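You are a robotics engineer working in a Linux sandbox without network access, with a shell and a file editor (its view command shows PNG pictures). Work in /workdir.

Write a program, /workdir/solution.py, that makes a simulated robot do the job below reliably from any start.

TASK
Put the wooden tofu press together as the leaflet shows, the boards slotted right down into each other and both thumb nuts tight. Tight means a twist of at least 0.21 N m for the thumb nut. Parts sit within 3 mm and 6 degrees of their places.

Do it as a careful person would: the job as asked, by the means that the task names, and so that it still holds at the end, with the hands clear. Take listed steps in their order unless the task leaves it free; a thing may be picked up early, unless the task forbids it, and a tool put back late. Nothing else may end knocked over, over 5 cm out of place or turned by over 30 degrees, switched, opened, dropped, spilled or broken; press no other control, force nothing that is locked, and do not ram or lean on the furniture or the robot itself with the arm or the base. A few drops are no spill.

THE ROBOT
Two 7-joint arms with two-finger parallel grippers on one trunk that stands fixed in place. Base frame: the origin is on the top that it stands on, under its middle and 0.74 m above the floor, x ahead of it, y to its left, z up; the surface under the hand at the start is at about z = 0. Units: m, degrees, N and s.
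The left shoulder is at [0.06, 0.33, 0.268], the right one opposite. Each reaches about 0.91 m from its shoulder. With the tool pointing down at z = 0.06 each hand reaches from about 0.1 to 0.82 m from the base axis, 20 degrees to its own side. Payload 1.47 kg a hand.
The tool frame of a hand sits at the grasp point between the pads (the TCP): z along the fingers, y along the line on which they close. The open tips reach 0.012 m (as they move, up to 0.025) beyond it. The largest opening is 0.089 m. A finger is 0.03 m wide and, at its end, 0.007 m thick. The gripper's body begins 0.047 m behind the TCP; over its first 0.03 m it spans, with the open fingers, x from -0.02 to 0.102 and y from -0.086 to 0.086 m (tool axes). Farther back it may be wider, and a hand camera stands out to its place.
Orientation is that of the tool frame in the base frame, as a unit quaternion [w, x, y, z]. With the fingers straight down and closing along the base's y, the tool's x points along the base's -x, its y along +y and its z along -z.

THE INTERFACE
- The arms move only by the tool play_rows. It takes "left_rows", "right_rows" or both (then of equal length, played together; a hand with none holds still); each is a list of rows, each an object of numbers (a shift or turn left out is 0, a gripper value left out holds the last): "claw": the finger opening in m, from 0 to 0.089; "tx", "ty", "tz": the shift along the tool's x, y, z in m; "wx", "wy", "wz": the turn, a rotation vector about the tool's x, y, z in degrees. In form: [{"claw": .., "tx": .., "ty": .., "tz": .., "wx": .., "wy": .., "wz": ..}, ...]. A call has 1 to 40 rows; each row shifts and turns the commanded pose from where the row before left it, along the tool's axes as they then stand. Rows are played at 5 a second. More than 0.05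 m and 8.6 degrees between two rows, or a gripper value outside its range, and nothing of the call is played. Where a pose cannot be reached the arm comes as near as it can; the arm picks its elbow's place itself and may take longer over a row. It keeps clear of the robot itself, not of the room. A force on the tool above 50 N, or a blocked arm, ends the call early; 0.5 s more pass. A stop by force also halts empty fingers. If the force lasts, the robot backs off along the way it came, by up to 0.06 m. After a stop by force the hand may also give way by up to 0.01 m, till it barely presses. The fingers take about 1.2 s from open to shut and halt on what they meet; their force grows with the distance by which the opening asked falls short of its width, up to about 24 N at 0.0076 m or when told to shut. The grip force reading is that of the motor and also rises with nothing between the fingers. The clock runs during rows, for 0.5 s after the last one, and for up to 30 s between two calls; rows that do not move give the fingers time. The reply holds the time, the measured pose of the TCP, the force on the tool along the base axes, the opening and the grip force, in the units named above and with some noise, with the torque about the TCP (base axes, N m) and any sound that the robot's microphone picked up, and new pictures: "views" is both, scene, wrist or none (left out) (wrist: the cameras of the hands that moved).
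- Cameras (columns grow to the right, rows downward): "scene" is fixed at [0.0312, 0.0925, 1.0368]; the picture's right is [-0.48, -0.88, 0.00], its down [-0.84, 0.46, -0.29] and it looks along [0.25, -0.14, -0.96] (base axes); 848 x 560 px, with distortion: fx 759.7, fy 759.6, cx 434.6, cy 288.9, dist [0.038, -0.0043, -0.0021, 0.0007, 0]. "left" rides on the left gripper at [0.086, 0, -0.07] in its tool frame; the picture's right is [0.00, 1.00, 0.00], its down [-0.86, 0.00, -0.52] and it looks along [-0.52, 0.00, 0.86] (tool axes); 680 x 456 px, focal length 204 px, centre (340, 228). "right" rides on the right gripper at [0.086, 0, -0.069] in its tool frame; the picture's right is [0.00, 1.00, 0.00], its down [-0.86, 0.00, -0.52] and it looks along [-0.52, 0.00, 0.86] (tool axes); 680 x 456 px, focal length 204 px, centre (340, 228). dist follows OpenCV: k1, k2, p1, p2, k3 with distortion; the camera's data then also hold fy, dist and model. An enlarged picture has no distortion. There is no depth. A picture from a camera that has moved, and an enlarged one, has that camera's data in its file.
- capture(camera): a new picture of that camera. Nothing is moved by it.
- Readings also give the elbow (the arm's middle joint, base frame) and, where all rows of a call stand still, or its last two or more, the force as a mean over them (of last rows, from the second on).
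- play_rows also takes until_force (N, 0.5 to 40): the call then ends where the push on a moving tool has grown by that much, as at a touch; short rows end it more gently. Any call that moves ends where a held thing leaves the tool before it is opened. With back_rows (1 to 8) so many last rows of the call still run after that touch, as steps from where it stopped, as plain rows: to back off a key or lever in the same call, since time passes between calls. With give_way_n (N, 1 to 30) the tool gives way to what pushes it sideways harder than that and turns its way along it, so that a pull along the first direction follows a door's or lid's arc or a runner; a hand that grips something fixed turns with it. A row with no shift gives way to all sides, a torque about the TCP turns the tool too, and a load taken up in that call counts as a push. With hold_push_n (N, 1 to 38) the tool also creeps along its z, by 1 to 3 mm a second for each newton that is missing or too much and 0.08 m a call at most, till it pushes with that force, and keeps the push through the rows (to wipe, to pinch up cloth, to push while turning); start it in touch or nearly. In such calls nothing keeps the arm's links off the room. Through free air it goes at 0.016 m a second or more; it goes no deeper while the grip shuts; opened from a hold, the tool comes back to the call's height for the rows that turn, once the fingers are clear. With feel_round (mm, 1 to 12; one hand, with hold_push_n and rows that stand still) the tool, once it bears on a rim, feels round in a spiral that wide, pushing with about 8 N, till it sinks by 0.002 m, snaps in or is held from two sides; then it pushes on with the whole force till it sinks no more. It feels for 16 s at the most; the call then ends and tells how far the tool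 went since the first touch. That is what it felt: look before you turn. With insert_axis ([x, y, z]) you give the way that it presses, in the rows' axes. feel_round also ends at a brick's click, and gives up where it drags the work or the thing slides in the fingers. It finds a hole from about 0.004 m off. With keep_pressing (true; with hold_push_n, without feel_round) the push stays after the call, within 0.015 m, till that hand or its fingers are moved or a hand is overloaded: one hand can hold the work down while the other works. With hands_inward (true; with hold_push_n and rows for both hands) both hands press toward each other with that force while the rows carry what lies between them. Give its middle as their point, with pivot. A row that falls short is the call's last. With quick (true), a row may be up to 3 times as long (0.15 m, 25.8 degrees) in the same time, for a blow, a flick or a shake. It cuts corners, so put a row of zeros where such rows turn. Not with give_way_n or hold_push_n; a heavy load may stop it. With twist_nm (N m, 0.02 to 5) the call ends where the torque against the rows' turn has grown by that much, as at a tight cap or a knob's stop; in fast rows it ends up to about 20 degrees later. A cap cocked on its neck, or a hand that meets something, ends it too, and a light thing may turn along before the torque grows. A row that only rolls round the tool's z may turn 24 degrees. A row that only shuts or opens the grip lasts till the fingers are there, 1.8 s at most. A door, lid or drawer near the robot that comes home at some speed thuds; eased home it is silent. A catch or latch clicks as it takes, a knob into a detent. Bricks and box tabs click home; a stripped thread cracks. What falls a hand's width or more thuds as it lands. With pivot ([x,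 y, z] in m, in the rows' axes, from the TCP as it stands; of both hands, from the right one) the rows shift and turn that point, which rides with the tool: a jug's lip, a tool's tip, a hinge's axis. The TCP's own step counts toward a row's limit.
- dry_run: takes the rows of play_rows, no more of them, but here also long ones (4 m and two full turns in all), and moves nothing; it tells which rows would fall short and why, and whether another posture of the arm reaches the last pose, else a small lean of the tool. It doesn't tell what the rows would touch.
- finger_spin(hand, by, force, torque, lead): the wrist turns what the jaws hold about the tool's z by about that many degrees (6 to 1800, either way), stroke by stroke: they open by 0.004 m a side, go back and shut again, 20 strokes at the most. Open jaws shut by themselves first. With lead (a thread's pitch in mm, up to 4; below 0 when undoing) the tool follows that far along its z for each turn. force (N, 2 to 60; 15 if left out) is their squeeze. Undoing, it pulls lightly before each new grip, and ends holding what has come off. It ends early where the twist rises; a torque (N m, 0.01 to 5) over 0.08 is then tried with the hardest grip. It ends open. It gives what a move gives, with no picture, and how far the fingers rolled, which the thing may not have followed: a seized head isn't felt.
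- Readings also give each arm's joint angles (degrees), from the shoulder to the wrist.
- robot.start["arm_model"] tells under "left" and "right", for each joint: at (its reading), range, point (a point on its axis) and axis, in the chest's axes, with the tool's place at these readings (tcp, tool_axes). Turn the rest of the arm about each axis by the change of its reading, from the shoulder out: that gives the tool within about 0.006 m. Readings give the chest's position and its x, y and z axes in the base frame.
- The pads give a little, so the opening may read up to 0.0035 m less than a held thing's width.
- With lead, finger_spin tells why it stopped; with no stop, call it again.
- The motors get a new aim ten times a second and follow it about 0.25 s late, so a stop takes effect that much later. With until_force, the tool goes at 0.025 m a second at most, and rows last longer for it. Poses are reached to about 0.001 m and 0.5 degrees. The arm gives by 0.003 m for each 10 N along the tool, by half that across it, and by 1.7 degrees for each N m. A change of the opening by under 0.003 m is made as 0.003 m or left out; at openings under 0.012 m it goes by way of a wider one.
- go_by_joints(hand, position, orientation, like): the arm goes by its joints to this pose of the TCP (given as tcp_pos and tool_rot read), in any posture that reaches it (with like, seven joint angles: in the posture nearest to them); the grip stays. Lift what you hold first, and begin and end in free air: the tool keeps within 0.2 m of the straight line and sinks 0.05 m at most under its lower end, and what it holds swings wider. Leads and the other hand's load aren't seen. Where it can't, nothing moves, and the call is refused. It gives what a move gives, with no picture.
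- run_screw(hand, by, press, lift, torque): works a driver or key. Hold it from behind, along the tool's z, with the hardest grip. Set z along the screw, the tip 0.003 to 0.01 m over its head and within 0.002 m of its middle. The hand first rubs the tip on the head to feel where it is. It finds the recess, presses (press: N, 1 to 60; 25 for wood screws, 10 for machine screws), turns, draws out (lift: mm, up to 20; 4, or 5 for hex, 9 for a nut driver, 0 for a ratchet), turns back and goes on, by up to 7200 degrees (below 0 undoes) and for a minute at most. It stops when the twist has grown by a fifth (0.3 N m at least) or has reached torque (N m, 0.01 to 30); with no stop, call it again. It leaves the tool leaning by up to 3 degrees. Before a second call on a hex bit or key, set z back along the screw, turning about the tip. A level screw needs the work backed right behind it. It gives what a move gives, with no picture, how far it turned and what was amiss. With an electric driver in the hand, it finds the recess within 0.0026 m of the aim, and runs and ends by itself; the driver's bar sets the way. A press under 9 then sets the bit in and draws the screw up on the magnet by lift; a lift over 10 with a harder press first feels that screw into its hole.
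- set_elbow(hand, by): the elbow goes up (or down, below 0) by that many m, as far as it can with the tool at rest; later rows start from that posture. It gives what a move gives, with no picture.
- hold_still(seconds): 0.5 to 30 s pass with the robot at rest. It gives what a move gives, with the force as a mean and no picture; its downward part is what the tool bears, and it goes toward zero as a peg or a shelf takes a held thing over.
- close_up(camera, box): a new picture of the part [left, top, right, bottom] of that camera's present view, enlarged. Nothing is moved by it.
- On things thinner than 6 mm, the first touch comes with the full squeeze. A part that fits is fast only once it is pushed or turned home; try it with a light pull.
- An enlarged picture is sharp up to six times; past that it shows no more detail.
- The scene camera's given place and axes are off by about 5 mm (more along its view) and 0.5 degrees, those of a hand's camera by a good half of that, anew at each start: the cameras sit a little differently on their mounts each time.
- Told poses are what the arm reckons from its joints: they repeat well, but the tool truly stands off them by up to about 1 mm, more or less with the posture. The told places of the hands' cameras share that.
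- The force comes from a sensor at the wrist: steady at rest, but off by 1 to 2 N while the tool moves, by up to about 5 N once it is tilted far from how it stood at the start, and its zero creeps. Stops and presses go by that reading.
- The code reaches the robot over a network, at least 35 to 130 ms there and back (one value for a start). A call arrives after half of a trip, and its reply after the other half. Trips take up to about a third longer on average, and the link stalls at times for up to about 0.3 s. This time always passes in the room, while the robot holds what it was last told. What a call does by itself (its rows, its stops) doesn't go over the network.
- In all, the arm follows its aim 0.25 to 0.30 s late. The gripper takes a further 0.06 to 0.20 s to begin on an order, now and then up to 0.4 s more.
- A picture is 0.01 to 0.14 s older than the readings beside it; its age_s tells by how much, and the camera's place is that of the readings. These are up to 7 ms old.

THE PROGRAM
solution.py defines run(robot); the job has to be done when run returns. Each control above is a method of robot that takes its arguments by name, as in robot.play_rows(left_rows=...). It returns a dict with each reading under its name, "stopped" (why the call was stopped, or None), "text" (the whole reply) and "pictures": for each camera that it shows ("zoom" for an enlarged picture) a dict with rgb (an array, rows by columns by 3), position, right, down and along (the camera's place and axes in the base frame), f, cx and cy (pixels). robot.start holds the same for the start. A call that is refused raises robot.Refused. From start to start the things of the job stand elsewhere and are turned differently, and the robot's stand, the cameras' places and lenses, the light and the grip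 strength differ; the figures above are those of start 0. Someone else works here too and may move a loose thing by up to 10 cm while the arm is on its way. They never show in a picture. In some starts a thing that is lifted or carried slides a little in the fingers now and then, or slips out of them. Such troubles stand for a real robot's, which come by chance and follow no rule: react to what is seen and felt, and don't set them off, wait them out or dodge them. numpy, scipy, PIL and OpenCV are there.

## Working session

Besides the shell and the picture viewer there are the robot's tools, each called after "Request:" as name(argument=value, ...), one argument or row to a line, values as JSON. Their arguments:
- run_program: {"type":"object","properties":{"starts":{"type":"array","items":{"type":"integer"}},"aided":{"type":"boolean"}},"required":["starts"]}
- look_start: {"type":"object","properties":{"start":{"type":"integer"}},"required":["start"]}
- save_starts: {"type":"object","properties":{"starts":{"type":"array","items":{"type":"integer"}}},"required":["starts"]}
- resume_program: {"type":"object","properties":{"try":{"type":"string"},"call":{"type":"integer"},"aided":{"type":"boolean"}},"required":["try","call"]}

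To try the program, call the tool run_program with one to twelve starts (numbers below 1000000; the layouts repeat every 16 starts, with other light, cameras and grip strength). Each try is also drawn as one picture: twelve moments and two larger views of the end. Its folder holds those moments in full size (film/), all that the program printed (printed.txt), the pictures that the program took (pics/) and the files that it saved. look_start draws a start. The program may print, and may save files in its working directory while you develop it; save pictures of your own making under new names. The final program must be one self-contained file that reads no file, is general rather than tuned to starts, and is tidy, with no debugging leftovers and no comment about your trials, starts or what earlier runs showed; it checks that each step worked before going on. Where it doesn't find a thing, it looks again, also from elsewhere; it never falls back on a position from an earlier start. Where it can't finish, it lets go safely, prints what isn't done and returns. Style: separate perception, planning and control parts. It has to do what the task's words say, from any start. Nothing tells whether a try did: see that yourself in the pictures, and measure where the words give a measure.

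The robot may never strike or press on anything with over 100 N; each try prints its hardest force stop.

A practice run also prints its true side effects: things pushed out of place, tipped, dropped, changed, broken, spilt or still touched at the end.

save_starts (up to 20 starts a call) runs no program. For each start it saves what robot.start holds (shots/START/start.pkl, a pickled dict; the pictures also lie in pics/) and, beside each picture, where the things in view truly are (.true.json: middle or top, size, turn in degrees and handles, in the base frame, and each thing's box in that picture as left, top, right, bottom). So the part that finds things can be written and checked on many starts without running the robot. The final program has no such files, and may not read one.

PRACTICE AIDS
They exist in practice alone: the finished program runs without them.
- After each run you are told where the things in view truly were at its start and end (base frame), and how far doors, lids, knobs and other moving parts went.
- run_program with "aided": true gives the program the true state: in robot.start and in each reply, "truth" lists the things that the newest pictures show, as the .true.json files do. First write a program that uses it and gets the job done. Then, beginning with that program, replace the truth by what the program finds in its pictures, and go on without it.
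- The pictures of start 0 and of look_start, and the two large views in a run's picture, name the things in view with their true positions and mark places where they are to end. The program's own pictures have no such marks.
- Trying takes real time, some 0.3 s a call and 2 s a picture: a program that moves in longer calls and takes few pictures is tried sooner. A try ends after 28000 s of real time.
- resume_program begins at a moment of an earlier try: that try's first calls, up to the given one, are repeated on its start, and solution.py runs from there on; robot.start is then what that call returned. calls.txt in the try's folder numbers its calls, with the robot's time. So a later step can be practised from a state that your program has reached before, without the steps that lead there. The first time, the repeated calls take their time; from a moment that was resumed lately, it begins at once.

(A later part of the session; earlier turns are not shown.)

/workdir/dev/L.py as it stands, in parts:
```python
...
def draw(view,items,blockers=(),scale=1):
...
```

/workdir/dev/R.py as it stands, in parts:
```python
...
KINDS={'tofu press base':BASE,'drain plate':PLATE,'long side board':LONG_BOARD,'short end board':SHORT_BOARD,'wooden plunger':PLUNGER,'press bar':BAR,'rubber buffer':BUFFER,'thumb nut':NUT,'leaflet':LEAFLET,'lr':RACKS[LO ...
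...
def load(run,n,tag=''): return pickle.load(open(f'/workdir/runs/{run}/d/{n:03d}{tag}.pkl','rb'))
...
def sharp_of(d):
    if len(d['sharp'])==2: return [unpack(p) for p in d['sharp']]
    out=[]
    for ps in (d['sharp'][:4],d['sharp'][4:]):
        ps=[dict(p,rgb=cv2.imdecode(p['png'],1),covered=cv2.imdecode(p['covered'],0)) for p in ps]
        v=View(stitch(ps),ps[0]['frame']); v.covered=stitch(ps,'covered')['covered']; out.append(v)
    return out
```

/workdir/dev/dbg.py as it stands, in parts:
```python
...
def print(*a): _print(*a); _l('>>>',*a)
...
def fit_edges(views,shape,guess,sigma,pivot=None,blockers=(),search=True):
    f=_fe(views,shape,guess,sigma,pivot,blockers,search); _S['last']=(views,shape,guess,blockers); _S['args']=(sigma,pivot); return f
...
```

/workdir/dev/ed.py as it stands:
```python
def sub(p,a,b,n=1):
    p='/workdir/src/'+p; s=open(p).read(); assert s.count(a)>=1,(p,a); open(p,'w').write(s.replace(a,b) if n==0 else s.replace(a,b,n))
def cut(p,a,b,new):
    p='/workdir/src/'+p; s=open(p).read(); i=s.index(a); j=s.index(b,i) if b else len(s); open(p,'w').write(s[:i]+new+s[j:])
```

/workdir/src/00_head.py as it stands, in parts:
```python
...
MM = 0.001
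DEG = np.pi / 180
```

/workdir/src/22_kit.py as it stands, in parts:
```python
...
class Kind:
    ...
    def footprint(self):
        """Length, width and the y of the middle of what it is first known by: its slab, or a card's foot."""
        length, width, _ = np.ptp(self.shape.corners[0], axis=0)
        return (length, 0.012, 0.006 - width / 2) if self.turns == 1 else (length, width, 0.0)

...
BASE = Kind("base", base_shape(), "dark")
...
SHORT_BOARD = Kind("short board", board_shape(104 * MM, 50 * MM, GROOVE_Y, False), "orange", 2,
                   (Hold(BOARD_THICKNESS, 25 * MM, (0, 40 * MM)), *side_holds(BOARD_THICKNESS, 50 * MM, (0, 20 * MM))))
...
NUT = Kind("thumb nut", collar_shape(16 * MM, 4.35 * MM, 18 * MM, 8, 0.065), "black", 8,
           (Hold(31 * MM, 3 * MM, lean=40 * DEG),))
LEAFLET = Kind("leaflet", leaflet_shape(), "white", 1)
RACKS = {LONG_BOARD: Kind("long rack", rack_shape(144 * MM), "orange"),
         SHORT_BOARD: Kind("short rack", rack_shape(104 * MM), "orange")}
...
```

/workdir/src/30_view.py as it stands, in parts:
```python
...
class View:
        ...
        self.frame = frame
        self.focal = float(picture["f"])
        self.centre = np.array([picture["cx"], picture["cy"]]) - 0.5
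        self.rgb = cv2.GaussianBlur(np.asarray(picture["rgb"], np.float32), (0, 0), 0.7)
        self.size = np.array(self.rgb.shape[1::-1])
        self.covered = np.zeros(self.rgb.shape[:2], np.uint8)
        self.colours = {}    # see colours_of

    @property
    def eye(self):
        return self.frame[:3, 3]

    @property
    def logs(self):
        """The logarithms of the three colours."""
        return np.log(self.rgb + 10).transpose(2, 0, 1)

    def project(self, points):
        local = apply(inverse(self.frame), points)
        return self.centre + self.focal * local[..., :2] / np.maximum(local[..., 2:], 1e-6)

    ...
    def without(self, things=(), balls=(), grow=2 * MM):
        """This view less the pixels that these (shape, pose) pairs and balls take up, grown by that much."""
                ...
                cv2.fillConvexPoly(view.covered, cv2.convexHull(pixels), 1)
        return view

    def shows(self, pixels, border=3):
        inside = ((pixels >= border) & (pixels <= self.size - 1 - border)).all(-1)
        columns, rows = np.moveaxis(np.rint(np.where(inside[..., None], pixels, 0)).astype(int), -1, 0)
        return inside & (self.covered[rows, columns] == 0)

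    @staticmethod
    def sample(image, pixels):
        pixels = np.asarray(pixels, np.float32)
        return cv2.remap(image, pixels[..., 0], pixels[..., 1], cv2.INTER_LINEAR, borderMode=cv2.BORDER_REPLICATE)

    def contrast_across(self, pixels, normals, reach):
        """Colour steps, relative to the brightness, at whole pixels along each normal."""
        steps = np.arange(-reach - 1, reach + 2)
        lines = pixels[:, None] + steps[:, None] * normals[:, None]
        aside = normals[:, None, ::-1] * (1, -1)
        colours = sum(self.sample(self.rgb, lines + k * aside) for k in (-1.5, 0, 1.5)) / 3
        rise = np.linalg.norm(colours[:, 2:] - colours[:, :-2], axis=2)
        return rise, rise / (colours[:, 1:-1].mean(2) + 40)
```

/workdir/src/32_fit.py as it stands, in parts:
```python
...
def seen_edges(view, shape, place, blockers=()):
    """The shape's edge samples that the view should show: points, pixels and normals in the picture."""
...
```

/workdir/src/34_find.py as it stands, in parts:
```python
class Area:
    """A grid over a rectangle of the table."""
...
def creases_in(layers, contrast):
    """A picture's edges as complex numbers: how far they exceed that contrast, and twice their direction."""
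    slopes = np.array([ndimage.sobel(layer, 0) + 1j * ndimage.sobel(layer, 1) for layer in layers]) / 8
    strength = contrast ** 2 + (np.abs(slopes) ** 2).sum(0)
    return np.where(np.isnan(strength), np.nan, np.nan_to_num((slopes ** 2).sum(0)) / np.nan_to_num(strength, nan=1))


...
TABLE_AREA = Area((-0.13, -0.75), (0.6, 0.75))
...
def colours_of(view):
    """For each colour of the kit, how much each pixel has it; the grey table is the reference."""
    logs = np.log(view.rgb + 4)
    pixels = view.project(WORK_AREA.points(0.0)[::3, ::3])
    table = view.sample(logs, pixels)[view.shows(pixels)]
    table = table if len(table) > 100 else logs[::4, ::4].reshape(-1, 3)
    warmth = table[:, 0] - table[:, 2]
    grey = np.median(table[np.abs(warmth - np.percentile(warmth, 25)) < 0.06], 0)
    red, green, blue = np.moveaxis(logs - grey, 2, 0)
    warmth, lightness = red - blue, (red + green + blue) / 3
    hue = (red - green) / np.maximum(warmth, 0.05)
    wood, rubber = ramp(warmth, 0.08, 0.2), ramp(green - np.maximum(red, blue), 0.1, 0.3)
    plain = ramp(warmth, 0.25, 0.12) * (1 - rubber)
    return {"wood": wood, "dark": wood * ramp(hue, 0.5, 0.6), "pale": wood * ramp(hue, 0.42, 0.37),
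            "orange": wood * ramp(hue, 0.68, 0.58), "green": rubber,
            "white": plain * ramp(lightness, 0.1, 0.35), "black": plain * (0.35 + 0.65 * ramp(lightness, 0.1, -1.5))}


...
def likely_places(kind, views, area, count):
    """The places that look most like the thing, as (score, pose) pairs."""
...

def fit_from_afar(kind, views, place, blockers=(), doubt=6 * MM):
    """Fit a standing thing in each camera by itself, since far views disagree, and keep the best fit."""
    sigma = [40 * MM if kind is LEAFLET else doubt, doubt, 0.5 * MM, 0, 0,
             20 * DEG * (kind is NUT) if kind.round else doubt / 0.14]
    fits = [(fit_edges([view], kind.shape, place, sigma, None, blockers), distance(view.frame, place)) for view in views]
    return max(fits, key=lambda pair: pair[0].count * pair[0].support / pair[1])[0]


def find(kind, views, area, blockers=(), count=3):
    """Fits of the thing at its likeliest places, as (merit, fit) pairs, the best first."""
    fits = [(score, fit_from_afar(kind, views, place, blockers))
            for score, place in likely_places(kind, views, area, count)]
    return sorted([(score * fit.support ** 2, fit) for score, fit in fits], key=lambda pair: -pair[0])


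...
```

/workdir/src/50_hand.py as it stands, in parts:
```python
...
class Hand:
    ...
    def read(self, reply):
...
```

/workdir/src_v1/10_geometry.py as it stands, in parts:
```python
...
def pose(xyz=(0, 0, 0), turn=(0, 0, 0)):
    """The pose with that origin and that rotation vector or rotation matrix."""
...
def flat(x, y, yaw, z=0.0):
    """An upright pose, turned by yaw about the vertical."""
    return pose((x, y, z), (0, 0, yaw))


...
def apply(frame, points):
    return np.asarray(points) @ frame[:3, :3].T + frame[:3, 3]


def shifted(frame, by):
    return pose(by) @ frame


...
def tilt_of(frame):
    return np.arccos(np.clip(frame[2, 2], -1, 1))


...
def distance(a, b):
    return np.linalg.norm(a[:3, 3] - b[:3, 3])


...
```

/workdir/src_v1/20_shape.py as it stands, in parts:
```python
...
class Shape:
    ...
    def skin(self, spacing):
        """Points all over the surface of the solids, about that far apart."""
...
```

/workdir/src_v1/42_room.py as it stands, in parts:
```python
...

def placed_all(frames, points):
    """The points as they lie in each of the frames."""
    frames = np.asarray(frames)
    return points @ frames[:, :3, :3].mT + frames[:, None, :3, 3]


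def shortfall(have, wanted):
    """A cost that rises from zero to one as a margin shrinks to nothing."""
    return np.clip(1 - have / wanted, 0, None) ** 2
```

```bash
cd /workdir; cp -r src src_v2; python3 - <<'E'
exec(open('/workdir/dev/ed.py').read())
# geometry
cut('42_room.py','def placed_all','def shortfall','')
sub('10_geometry.py','def shifted(','''def placed_all(frames, points):
    """The points as they lie in each of the frames."""
    frames = np.asarray(frames)
    return points @ frames[:, :3, :3].mT + frames[:, None, :3, 3]


def shifted(''')
# view
cut('30_view.py','    @property\n    def logs','    def project','''    @functools.cached_property
    def small(self):
        """The picture at half its size."""
        return cv2.resize(self.rgb, self.size // 2, interpolation=cv2.INTER_AREA)

    @property
    def logs(self):
        """The logarithms of the three colours."""
        return np.log(self.small + 10).transpose(2, 0, 1)

''')
cut('30_view.py','    @staticmethod\n    def sample','    def contrast_across','''    def sample(self, image, pixels):
        """What an image of this view, of any size, holds at these pixels."""
        pixels = np.float32((pixels + 0.5) * (image.shape[1] / self.size[0]) - 0.5)
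        return cv2.remap(image, pixels[..., 0], pixels[..., 1], cv2.INTER_LINEAR, borderMode=cv2.BORDER_REPLICATE)

''')
sub('34_find.py','np.log(view.rgb + 4)','np.log(view.small + 4)')
cut('34_find.py','def fit_from_afar','def find(','''def nearest_fit(views, shape, place, sigma, blockers=()):
    """Fit a thing in each far view by itself, since they disagree a little, and keep the most telling fit."""
    fits = [(fit_edges([view], shape, place, sigma, None, blockers), distance(view.frame, place)) for view in views]
    return max(fits, key=lambda pair: pair[0].count * pair[0].support / pair[1])[0]


def fit_from_afar(kind, views, place, doubt=6 * MM):
    """Fit a thing that stands level."""
    return nearest_fit(views, kind.shape, place, [40 * MM if kind is LEAFLET else doubt, doubt, 0.5 * MM, 0, 0,
                                                  20 * DEG * (kind is NUT) if kind.round else doubt / 0.14])


''')
sub('34_find.py','def find(kind, views, area, blockers=(), count=3):','def find(kind, views, area, count=3):')
sub('34_find.py','''    fits = [(score, fit_from_afar(kind, views, place, blockers))
            for score, place in likely_places(kind, views, area, count)]''','''    fits = [(score, fit_from_afar(kind, views, place)) for score, place in likely_places(kind, views, area, count)]''')
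E
cat > src/36_stray.py <<'E'
class Clues:
    """What a far view tells about a thing that may lie anyhow, beside or on the known (shape, pose) pairs."""

    BLURS = (3.0, 1.5, 0.7)    # pixels of the small picture

    def __init__(self, view, kind, known):
        self.view = view
        hidden, taken = (mask[::2, ::2] > 0 for mask in (view.covered, view.without(known).covered))
        colour = view.colours[kind.colour]
        self.filling = np.float32(np.where(hidden, 0.4, np.where(taken, 0.3 + 0.4 * colour, colour)))
        explained = np.zeros(hidden.shape, bool)
        for shape, place in known:
            columns, rows = np.int32(seen_edges(view, shape, place)[1] / 2).T
            explained[rows, columns] = True
        creases = creases_in(view.logs, 0.04) * ~(hidden | ndimage.binary_dilation(explained, np.ones((3, 3))))
        creases = np.float32(np.dstack([creases.real, creases.imag]))
        self.creases = [cv2.GaussianBlur(creases, (0, 0), blur) * float(np.hypot(1, blur)) for blur in self.BLURS]
        random, samples = np.random.default_rng(0), kind.shape.samples
        self.samples = random.permutation(samples[samples[:, 13] == 0])[:90]
        self.skin = random.permutation(kind.shape.skin(6 * MM))[:40]

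    def colour_at(self, points):
        pixels = self.view.project(points)
        return np.where(self.view.shows(pixels), self.view.sample(self.filling, pixels), 0.4)

    def rate(self, places, sharpness):
        """For each pose, how well the thing's colour fills it and edges run along its own."""
        points, tangents, first, second = (self.samples[:, i:i + 3] for i in (0, 3, 6, 9))
        eyes = np.einsum("ni,nij->nj", self.view.eye - places[:, :3, 3], places[:, :3, :3])
        facing = np.maximum(*(eyes @ normals.T - (points * normals).sum(1) for normals in (first, second))) > 0
        pixels, further = (self.view.project(placed_all(places, points + k * tangents)) for k in (0, MM))
        x, y = np.moveaxis(further - pixels, -1, 0)
        real, imaginary = np.moveaxis(self.view.sample(self.creases[sharpness], pixels), -1, 0)
        along = (real * (x * x - y * y) - imaginary * 2 * x * y) / (x * x + y * y + 0.05)
        edges = (np.clip(along, 0, 1) * facing).sum(1) / facing.sum(1)
        return edges * self.colour_at(placed_all(places, self.skin)).mean(1)


def random_places(kind, clues, random, count):
    """Poses that a fallen thing may have, with some point of it where the views see its colour."""
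    spots = np.stack([TABLE_AREA.points(level)[::3, ::3].reshape(-1, 3) for level in np.arange(0.005, 0.13, 0.01)])
    odds = np.prod([clue.colour_at(spots) for clue in clues], 0) ** 3 * np.exp(-spots[..., 2] / 0.05)
    spots = spots.reshape(-1, 3)[random.choice(odds.size, count, p=odds.ravel() / odds.sum())]
    angles = random.uniform(-np.pi, np.pi, (count, 3))
    angles[:, 0] = np.where(random.random(count) < 0.5, angles[:, 0], random.integers(4, size=count) * np.pi / 2)
    angles[:, 1] *= random.choice((0.05, 0.15, 0.5), count)
    places = np.tile(np.eye(4), (count, 1, 1))
    places[:, :3, :3] = Rotation.from_euler("xyz", angles).as_matrix()
    places[:, :3, 3] = spots - (places[:, :3, :3] @ random.choice(clues[0].skin, count)[..., None])[..., 0]
    return places


def jostled(places, corners, random, spread):
    """The poses, each shifted and turned by about that much at its corners, and kept above the table."""
    moves = spread * random.standard_normal((len(places), 6)) * random.choice((0.3, 0.7, 1.5), (len(places), 1))
    arms = corners - corners.mean(0)
    levers = np.sqrt((arms ** 2).sum(1).mean() - (arms ** 2).mean(0))
    steps = np.tile(np.eye(4), (len(places), 1, 1))
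    steps[:, :3, :3] = Rotation.from_rotvec(moves[:, 3:] / levers).as_matrix()
    steps[:, :3, 3] = moves[:, :3] + corners.mean(0) - steps[:, :3, :3] @ corners.mean(0)
    places = places @ steps
    places[:, 2, 3] -= np.minimum(placed_all(places, corners)[..., 2].min(1), 0)
    return places


def stray_places(kind, views, known, count=6):
    """The likeliest poses of a fallen thing, as (score, pose) pairs: random ones climb, and the best go on."""
    clues, random, corners = [Clues(view, kind, known) for view in views], np.random.default_rng(0), kind.corners

    def rate(places, sharpness):
        batches = np.array_split(places, len(places) // 2000 + 1)
        return np.concatenate([sum(clue.rate(batch, sharpness) for clue in clues) for batch in batches]) / len(clues)

    places = jostled(random_places(kind, clues, random, 40000), corners, random, 0.0)
    for sharpness, climbers, rounds, spread in ((0, 4000, 25, 6 * MM), (1, 1000, 50, 4 * MM), (2, 250, 100, 2 * MM)):
        scores = rate(places, sharpness)
        best = np.argsort(-scores)[:climbers]
        places, scores = places[best], scores[best]
        for _ in range(rounds):
            tries = jostled(places, corners, random, spread)
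            ratings = rate(tries, sharpness)
            places[ratings > scores], scores = tries[ratings > scores], np.maximum(ratings, scores)
    found, middle = [], np.r_[corners.mean(0), 1]
    for index in np.argsort(-scores):
        if len(found) < count and all(np.linalg.norm((places[index] - other) @ middle) > 4 * MM for _, other in found):
            found.append((scores[index], places[index]))
    return found
E
cat > /tmp/s.py <<'E'
exec(open('/workdir/dev/R.py').read())
def prep(run,n):
    d=load(run,n,'_survey'); vs=sharp_of(d)
    for v in vs: v.colours=colours_of(v)
    T0=load(run,1,'_survey')['truth']
    b=next(t for t in d['truth'] if 'base' in t['name']); B=flat(*b['centre'][:2],b['yaw']*DEG)
    for v in vs: v.frame=shifted(v.frame,(B-fit_from_afar(BASE,[v],B).pose)[:3,3])
    known=[(BASE.shape,B)]; strays=[]
    for t in d['truth']:
        k=KINDS.get(t['name'])
        if k and k not in(BASE,LEAFLET):
            if t['tilt'] in(0,180,1,2): known.append((k.shape,flat(*t['centre'][:2],t['yaw']*DEG,t['foot_top_z'][0])))
            else: strays.append((k,t))
    for k,r in RACKS.items():
        bs=[t for t in T0 if KINDS.get(t['name']) is k]
        if len(bs)==2: known.append((r.shape,flat(*np.mean([t['centre'][:2] for t in bs],0),bs[0]['yaw']*DEG)))
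    return d,vs,known,strays
if __name__=='__main__':
  for run,n in [('036_start33',4),('036_start35',19),('036_start38',16),('036_start43',10),('036_start47',10)]:
    n=n if os.path.exists(f'runs/{run}/d/{n:03d}_survey.pkl') else int(sorted(glob.glob(f'runs/{run}/d/*survey.pkl'))[-1].split('/')[-1][:3])
    d,vs,known,strays=prep(run,n)
    for k,t in strays:
        t0=time.time(); found=stray_places(k,vs,known); out=[]; best=None
        for sc,p in found:
            f=nearest_fit(vs,k.shape,p,[2*MM]*3+[2*DEG]*3,known); c=apply(f.pose,k.corners.mean(0)*(0,0,0)+(0,0,np.ptp(k.corners[:,2])/2))
            e=min(np.linalg.norm(c-u['centre']) for kk,u in strays if kk is k)
            out.append('%.2f s%.2f w%.2f n%d e%.0f t%.0f'%(sc,f.support,f.weakest,f.count,e*1e3,tilt_of(f.pose)/DEG))
            if not best or sc*f.support**2>best[0]: best=(sc*f.support**2,f.pose)
        known.append((k.shape,best[1]))
        print(run,k.name,t['tilt'],'%.0fs'%(time.time()-t0),' | '.join(out[:4]),flush=True)
E
OMP_NUM_THREADS=1 python3 /tmp/s.py
```

```text
036_start33 short board 18 5s 0.65 s0.66 w0.13 n116 e743 t17 | 0.64 s0.56 w0.00 n94 e736 t22 | 0.64 s0.67 w0.00 n111 e732 t26 | 0.63 s0.71 w0.00 n125 e729 t19
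036_start33 short board 41 5s 0.55 s0.86 w0.50 n165 e327 t81 | 0.52 s0.68 w0.28 n128 e320 t84 | 0.52 s0.79 w0.14 n150 e333 t86 | 0.52 s0.81 w0.50 n154 e332 t86
036_start35 long board 17 5s 0.44 s0.67 w0.47 n205 e9 t170 | 0.44 s0.97 w0.96 n294 e2 t17 | 0.43 s0.78 w0.73 n270 e7 t25 | 0.42 s0.41 w0.18 n90 e32 t72
036_start38 drain plate 13 5s 0.68 s0.55 w0.01 n69 e813 t81 | 0.66 s0.60 w0.09 n84 e790 t82 | 0.65 s0.62 w0.03 n117 e816 t81 | 0.64 s0.53 w0.11 n73 e768 t83
036_start38 long board 56 5s 0.61 s0.94 w0.91 n274 e1 t56 | 0.59 s0.94 w0.89 n329 e0 t55 | 0.58 s0.78 w0.66 n272 e3 t64 | 0.57 s0.90 w0.81 n321 e5 t55
036_start38 short board 90 5s 0.63 s0.86 w0.10 n164 e253 t100 | 0.62 s0.75 w0.16 n143 e245 t106 | 0.60 s0.68 w0.00 n113 e747 t27 | 0.60 s0.81 w0.17 n155 e255 t100
036_start38 long board 17 5s 0.37 s0.79 w0.76 n210 e17 t67 | 0.37 s0.77 w0.76 n208 e5 t26 | 0.36 s0.93 w0.94 n149 e12 t52 | 0.36 s0.66 w0.65 n180 e9 t30
036_start38 short board 18 5s 0.63 s0.74 w0.31 n127 e242 t101 | 0.62 s0.57 w0.12 n97 e755 t25 | 0.61 s0.75 w0.12 n143 e244 t71 | 0.60 s0.86 w0.25 n132 e260 t109
036_start43 short board 93 5s 0.63 s0.64 w0.00 n108 e487 t23 | 0.63 s0.75 w0.18 n125 e471 t29 | 0.61 s0.73 w0.11 n122 e466 t23 | 0.61 s0.64 w0.00 n109 e483 t29
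036_start43 long board 39 5s 0.43 s0.95 w0.91 n293 e1 t38 | 0.40 s0.63 w0.46 n210 e39 t43 | 0.40 s0.55 w0.26 n163 e35 t137 | 0.39 s0.54 w0.27 n159 e36 t137
036_start47 short board 18 5s 0.64 s0.59 w0.31 n100 e756 t15 | 0.63 s0.59 w0.00 n100 e750 t15 | 0.59 s0.60 w0.00 n102 e747 t14 | 0.59 s0.56 w0.12 n95 e741 t20
036_start47 long board 18 5s 0.55 s0.91 w0.88 n279 e1 t17 | 0.54 s0.88 w0.86 n253 e3 t12 | 0.50 s0.88 w0.84 n252 e4 t16 | 0.47 s0.88 w0.85 n156 e13 t62
036_start47 short board 71 5s 0.59 s0.56 w0.18 n114 e748 t167 | 0.58 s0.58 w0.30 n98 e745 t13 | 0.58 s0.53 w0.31 n88 e749 t10 | 0.56 s0.84 w0.14 n146 e222 t60
```

```bash
cd /workdir; python3 - <<'E'
exec(open('/workdir/dev/ed.py').read())
sub('36_stray.py','''        edges = (np.clip(along, 0, 1) * facing).sum(1) / facing.sum(1)
        return edges * self''','''        groups = np.c_[np.abs(tangents[:, 0]) > 0.7, np.abs(tangents[:, 0]) <= 0.7].astype(float)
        edges = (np.clip(along, 0, 1) * facing) @ groups / np.maximum(facing @ groups, 1)
        return np.sqrt(edges.prod(1)) * self''')
cut('36_stray.py','def random_places','    angles = random','''def stray_sites(kind, clues, hints):
    """Patches of space in which the views see the thing's colour, the likeliest first, as their points and odds."""
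    spots = np.stack([TABLE_AREA.points(level)[::3, ::3] for level in np.arange(0.005, 0.13, 0.01)], 2)
    odds = np.prod([clue.colour_at(spots.reshape(len(spots), -1, 3)) for clue in clues], 0).reshape(spots.shape[:3])
    odds = odds ** 3 * np.exp(-spots[..., 2] / 0.05)
    ground, reach = spots[:, :, 0, :2], kind.footprint[0] / 2 + 0.03
    promise = ndimage.gaussian_filter(odds.sum(2), kind.footprint[1] / (9 * Area.CELL) + 1) ** 0.5
    promise *= np.exp(-np.min([np.linalg.norm(ground - hint[:2, 3], axis=2) for hint in hints], 0) / 0.1)
    while promise.max() > 0:
        ways = np.linalg.norm(ground - ground.reshape(-1, 2)[promise.argmax()], axis=2)
        yield spots[ways < reach].reshape(-1, 3), odds[ways < reach].ravel()
        promise[ways < reach] = 0


def random_places(site, skin, random, count):
    """Poses that a fallen thing may have, each with a point of its skin at a point of the site."""
    spots, odds = site
    spots = random.choice(spots, count, p=odds / odds.sum())
''')
sub('36_stray.py','random.choice(clues[0].skin, count)','random.choice(skin, count)')
cut('36_stray.py','def stray_places','    def rate(places','''def stray_places(kind, clues, site, count=6):
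    """The likeliest poses of a fallen thing, as (score, pose) pairs: random ones climb, and the best go on."""
    random, corners = np.random.default_rng(0), kind.corners

''')
sub('36_stray.py','random_places(kind, clues, random, 40000)','random_places(site, clues[0].skin, random, 30000)')
s=open('/tmp/s.py').read()
s=s.replace("t0=time.time(); found=stray_places(k,vs,known); out=[]; best=None","""t0=time.time(); clues=[Clues(v,k,known) for v in vs]; out=[]; best=None
        hints=[pose(u['centre']) for u in load(run,1,'_survey')['truth'] if KINDS.get(u['name']) in(k,BASE)]
        for i,site in zip(range(6),stray_sites(k,clues,hints)):
            if any(np.linalg.norm(site[0].mean(0)[:2]-u['centre'][:2])<k.footprint[0]/2+.03 for kk,u in strays if kk is k): break
        out.append('site %d'%i); found=stray_places(k,clues,site)""").replace("out[:4]","out[:5]")
s=s.replace("        known.append((k.shape,best[1]))","        known.append((k.shape,best[1])); c=apply(best[1],(0,0,np.ptp(k.corners[:,2])/2)); todo=None")
open('/tmp/s.py','w').write(s)
E
OMP_NUM_THREADS=1 python3 /tmp/s.py
```

```text
036_start33 short board 18 5s site 0 | 0.51 s0.88 w0.79 n193 e3 t40 | 0.50 s0.70 w0.61 n178 e6 t40 | 0.48 s0.92 w0.91 n199 e3 t40 | 0.43 s0.79 w0.00 n132 e14 t42
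036_start33 short board 41 5s site 0 | 0.35 s0.50 w0.00 n105 e13 t164 | 0.34 s0.45 w0.37 n71 e33 t43 | 0.34 s0.55 w0.38 n91 e18 t35 | 0.33 s0.59 w0.00 n98 e10 t18
036_start35 long board 17 5s site 0 | 0.42 s0.59 w0.14 n136 e33 t69 | 0.42 s0.96 w0.94 n294 e2 t16 | 0.41 s0.84 w0.21 n190 e63 t72 | 0.41 s0.83 w0.39 n185 e59 t77
036_start38 drain plate 13 5s site 0 | 0.53 s0.96 w0.93 n178 e1 t168 | 0.49 s0.97 w0.95 n211 e5 t13 | 0.47 s0.96 w0.92 n178 e3 t168 | 0.47 s0.79 w0.68 n145 e9 t156
036_start38 long board 56 5s site 0 | 0.60 s0.94 w0.90 n271 e1 t55 | 0.59 s0.94 w0.89 n331 e1 t55 | 0.57 s0.90 w0.81 n321 e4 t55 | 0.57 s0.94 w0.91 n270 e2 t57
036_start38 short board 90 4s site 0 | 0.54 s0.86 w0.46 n144 e12 t13 | 0.52 s0.86 w0.86 n149 e61 t80 | 0.51 s0.84 w0.61 n149 e66 t81 | 0.50 s0.81 w0.09 n141 e74 t80
036_start38 long board 17 5s site 0 | 0.38 s0.70 w0.68 n176 e5 t28 | 0.36 s0.84 w0.83 n214 e2 t21 | 0.36 s0.80 w0.77 n209 e16 t67 | 0.35 s0.95 w0.95 n150 e11 t50
036_start38 short board 18 5s site 0 | 0.44 s0.99 w0.97 n227 e4 t80 | 0.42 s0.70 w0.71 n158 e13 t68 | 0.41 s0.57 w0.15 n115 e33 t82 | 0.40 s0.82 w0.65 n225 e1 t80
036_start43 short board 93 5s site 0 | 0.54 s0.91 w0.87 n252 e1 t93 | 0.50 s0.91 w0.87 n255 e1 t93 | 0.45 s0.63 w0.45 n173 e3 t82 | 0.43 s0.68 w0.67 n123 e6 t87
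036_start43 long board 39 5s site 0 | 0.38 s0.65 w0.50 n218 e37 t43 | 0.37 s0.95 w0.91 n295 e1 t38 | 0.37 s0.94 w0.89 n287 e3 t39 | 0.36 s0.96 w0.92 n296 e1 t39
036_start47 short board 18 4s site 0 | 0.49 s0.58 w0.52 n149 e12 t54 | 0.48 s0.53 w0.36 n134 e19 t54 | 0.48 s0.63 w0.50 n153 e6 t53 | 0.47 s0.97 w0.97 n239 e1 t70
036_start47 long board 18 5s site 0 | 0.55 s0.91 w0.87 n275 e1 t18 | 0.50 s0.88 w0.84 n250 e4 t13 | 0.46 s0.88 w0.85 n156 e14 t62 | 0.45 s0.92 w0.92 n164 e5 t54
036_start47 short board 71 5s site 0 | 0.39 s0.92 w0.66 n154 e13 t13 | 0.37 s0.91 w0.69 n133 e6 t13 | 0.35 s0.91 w0.85 n148 e8 t12 | 0.35 s0.64 w0.01 n99 e108 t53
```

```bash
cd /workdir; python3 - <<'E'
s=open('/tmp/s.py').read()
i=s.index("        out.append('site %d'"); 
s=s[:i]+'''        found=stray_places(k,clues,site,16); res=[]
        for j,(sc,p) in enumerate(found):
            f=fit_edges(vs,k.shape,p,[3*MM]*3+[5*DEG,3*DEG,3*DEG],None,known)
            fs=[fit_edges([v],k.shape,f.pose,[MM]*3+[0]*3,None,known,False) for v in vs]
            c=apply(f.pose,(0,0,np.ptp(k.corners[:,2])/2)); e=min(np.linalg.norm(c-u['centre']) for kk,u in strays if kk is k)
            fill=np.mean([cl.colour_at(apply(f.pose,cl.skin)[None]).mean() for cl in clues])
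            res.append((sum(g.evidence for g in fs)*fill,f.pose,'#%d ev%.0f/%.0f s%.2f w%.2f f%.2f e%.0f t%.0f'%(j,f.evidence,sum(g.evidence for g in fs),f.support,f.weakest,fill,e*1e3,tilt_of(f.pose)/DEG)))
        res.sort(key=lambda r:-r[0]); known.append((k.shape,res[0][1]))
        rest=[r for r in res if distance(r[1],res[0][1])>.005]
        print(run[4:],k.name[:5],t['tilt'],'%.0fs'%(time.time()-t0),' | '.join(r[2] for r in res[:1]+rest[:2]),flush=True)
'''
open('/tmp/s.py','w').write(s)
E
OMP_NUM_THREADS=1 python3 /tmp/s.py
```

```text
start33 short 18 6s #7 ev280/282 s0.88 w0.84 f0.76 e4 t41 | #4 ev181/180 s0.70 w0.66 f0.75 e2 t40 | #6 ev177/174 s0.72 w0.75 f0.74 e2 t41
start33 short 41 6s #7 ev164/169 s0.71 w0.47 f0.68 e126 t87 | #9 ev119/127 s0.67 w0.32 f0.68 e78 t74 | #8 ev88/94 s0.62 w0.39 f0.70 e120 t81
start35 long  17 6s #1 ev498/510 s0.92 w0.90 f0.73 e3 t18 | #3 ev43/39 s0.54 w0.51 f0.70 e60 t77 | #9 ev20/12 s0.52 w0.40 f0.78 e72 t102
start38 drain 13 5s #1 ev409/407 s0.97 w0.96 f0.75 e1 t12 | #2 ev345/345 s0.97 w0.95 f0.73 e1 t168 | #0 ev345/343 s0.97 w0.95 f0.69 e1 t168
start38 long  56 6s #2 ev510/423 s0.96 w0.93 f0.74 e1 t56 | #4 ev372/379 s0.90 w0.87 f0.74 e3 t50 | #5 ev226/288 s0.73 w0.55 f0.74 e1 t43
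start38 short 90 5s #0 ev165/161 s0.73 w0.70 f0.87 e13 t13 | #2 ev121/123 s0.66 w0.60 f0.84 e12 t13 | #14 ev50/52 s0.56 w0.42 f0.83 e63 t85
start38 long  17 6s #0 ev224/255 s0.74 w0.75 f0.73 e4 t26 | #2 ev206/220 s0.68 w0.65 f0.71 e16 t68 | #1 ev119/146 s0.63 w0.54 f0.73 e7 t33
start38 short 18 6s #0 ev403/401 s0.97 w0.96 f0.73 e0 t89 | #10 ev220/229 s0.81 w0.56 f0.71 e5 t78 | #4 ev75/67 s0.61 w0.50 f0.69 e10 t43
start43 short 93 6s #5 ev465/472 s0.94 w0.89 f0.88 e2 t93 | #4 ev99/112 s0.59 w0.47 f0.83 e5 t93 | #11 ev99/114 s0.63 w0.65 f0.77 e7 t91
start43 long  39 6s #0 ev483/486 s0.95 w0.85 f0.75 e2 t39 | #1 ev106/112 s0.59 w0.43 f0.65 e29 t44 | #10 ev55/91 s0.55 w0.45 f0.66 e26 t114
start47 short 18 6s #7 ev349/367 s0.85 w0.77 f0.73 e2 t69 | #2 ev143/147 s0.69 w0.64 f0.72 e3 t52 | #6 ev125/123 s0.65 w0.63 f0.72 e12 t52
start47 long  18 6s #0 ev536/536 s0.95 w0.92 f0.79 e1 t18 | #1 ev404/404 s0.82 w0.83 f0.77 e4 t24 | #9 ev299/291 s0.82 w0.79 f0.73 e1 t162
start47 short 71 6s #0 ev215/219 s0.78 w0.68 f0.69 e11 t11 | #7 ev135/140 s0.66 w0.62 f0.70 e15 t15 | #1 ev118/117 s0.68 w0.66 f0.70 e4 t12
```

```bash
cd /workdir; python3 - <<'E'
s=open('/tmp/s.py').read()
s=s.replace("        res.sort(key=lambda r:-r[0]); known","""        rng=np.random.default_rng(0)
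        for j in range(16):
            res.sort(key=lambda r:-r[0]); p=jostled(res[0][1][None],k.corners,rng,5*MM)[0]
            f=fit_edges(vs,k.shape,p,[4*MM]*3+[7*DEG,4*DEG,4*DEG],None,known)
            c=apply(f.pose,(0,0,np.ptp(k.corners[:,2])/2)); e=min(np.linalg.norm(c-u['centre']) for kk,u in strays if kk is k)
            fill=np.mean([cl.colour_at(apply(f.pose,cl.skin)[None]).mean() for cl in clues])
            res.append((f.evidence*fill,f.pose,'h%d ev%.0f s%.2f w%.2f f%.2f e%.0f t%.0f'%(j,f.evidence,f.support,f.weakest,fill,e*1e3,tilt_of(f.pose)/DEG)))
        res.sort(key=lambda r:-r[0])
        if k is SHORT_BOARD and t['tilt']!=93:
            row=[]
            for v in vs:
                x,y=v.project(np.array(t['centre'])).astype(int); im=cv2.copyMakeBorder(draw(v,[(k.shape,res[0][1])],known,2),600,600,600,600,0)
                row.append(im[2*y+600-170:2*y+600+170,2*x+600-170:2*x+600+170])
            IMS.append(np.hstack(row)); cv2.imwrite('pics/a.png',np.vstack([np.hstack((IMS+[IMS[0]*0])[i:i+2]) for i in range(0,len(IMS),2)]))
        known""").replace("if __name__","IMS=[]\nif __name__").replace("sum(g.evidence for g in fs)*fill","f.evidence*fill")
open('/tmp/s.py','w').write(s)
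E
OMP_NUM_THREADS=1 python3 /tmp/s.py | cut -c1-130
```

```text
start33 short 18 7s h2 ev290 s0.86 w0.81 f0.76 e5 t40 | h15 ev204 s0.72 w0.72 f0.75 e3 t40 | #4 ev181/180 s0.70 w0.66 f0.75 e2 t40
start33 short 41 7s h0 ev101 s0.67 w0.43 f0.69 e93 t75 | h12 ev99 s0.64 w0.37 f0.68 e76 t78 | h4 ev83 s0.65 w0.48 f0.69 e99 t82
start35 long  17 8s h13 ev500 s0.92 w0.90 f0.74 e3 t18 | h7 ev102 s0.59 w0.36 f0.61 e18 t37 | h11 ev67 s0.55 w0.51 f0.68 e12 t8
start38 drain 13 6s #1 ev409/407 s0.97 w0.96 f0.75 e1 t12 | #2 ev345/345 s0.97 w0.95 f0.73 e1 t168 | #0 ev345/343 s0.97 w0.95 f0.6
start38 long  56 7s h15 ev541 s0.96 w0.93 f0.74 e1 t56 | #4 ev372/379 s0.90 w0.87 f0.74 e3 t50 | #7 ev274/274 s0.73 w0.61 f0.76 e1
start38 short 90 7s h13 ev316 s0.94 w0.88 f0.79 e1 t19 | h15 ev206 s0.77 w0.81 f0.76 e5 t14 | #0 ev163/158 s0.73 w0.69 f0.86 e13 t
start38 long  17 7s h3 ev260 s0.78 w0.59 f0.72 e11 t39 | #0 ev225/250 s0.74 w0.74 f0.73 e4 t26 | #1 ev185/200 s0.73 w0.52 f0.72 e1
start38 short 18 7s #1 ev402/399 s0.96 w0.95 f0.73 e1 t90 | h11 ev222 s0.79 w0.56 f0.71 e5 t79 | #3 ev70/75 s0.60 w0.50 f0.70 e11 
start43 short 93 7s h5 ev471 s0.95 w0.90 f0.88 e2 t93 | #4 ev99/112 s0.59 w0.47 f0.83 e5 t93 | #11 ev99/114 s0.63 w0.65 f0.77 e7 t
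start43 long  39 7s h1 ev484 s0.95 w0.86 f0.81 e2 t39 | h11 ev91 s0.57 w0.49 f0.59 e9 t55 | #3 ev57/47 s0.56 w0.23 f0.59 e28 t136
start47 short 18 7s h2 ev355 s0.86 w0.80 f0.73 e2 t69 | #2 ev143/147 s0.69 w0.64 f0.72 e3 t52 | #6 ev125/123 s0.65 w0.63 f0.72 e12
start47 long  18 7s #1 ev540/536 s0.95 w0.92 f0.80 e0 t18 | #9 ev299/292 s0.82 w0.79 f0.73 e1 t162 | h2 ev243 s0.69 w0.62 f0.75 e0
start47 short 71 7s h9 ev265 s0.92 w0.86 f0.70 e2 t19 | h0 ev222 s0.85 w0.82 f0.70 e3 t11 | h1 ev214 s0.84 w0.75 f0.70 e3 t11
```

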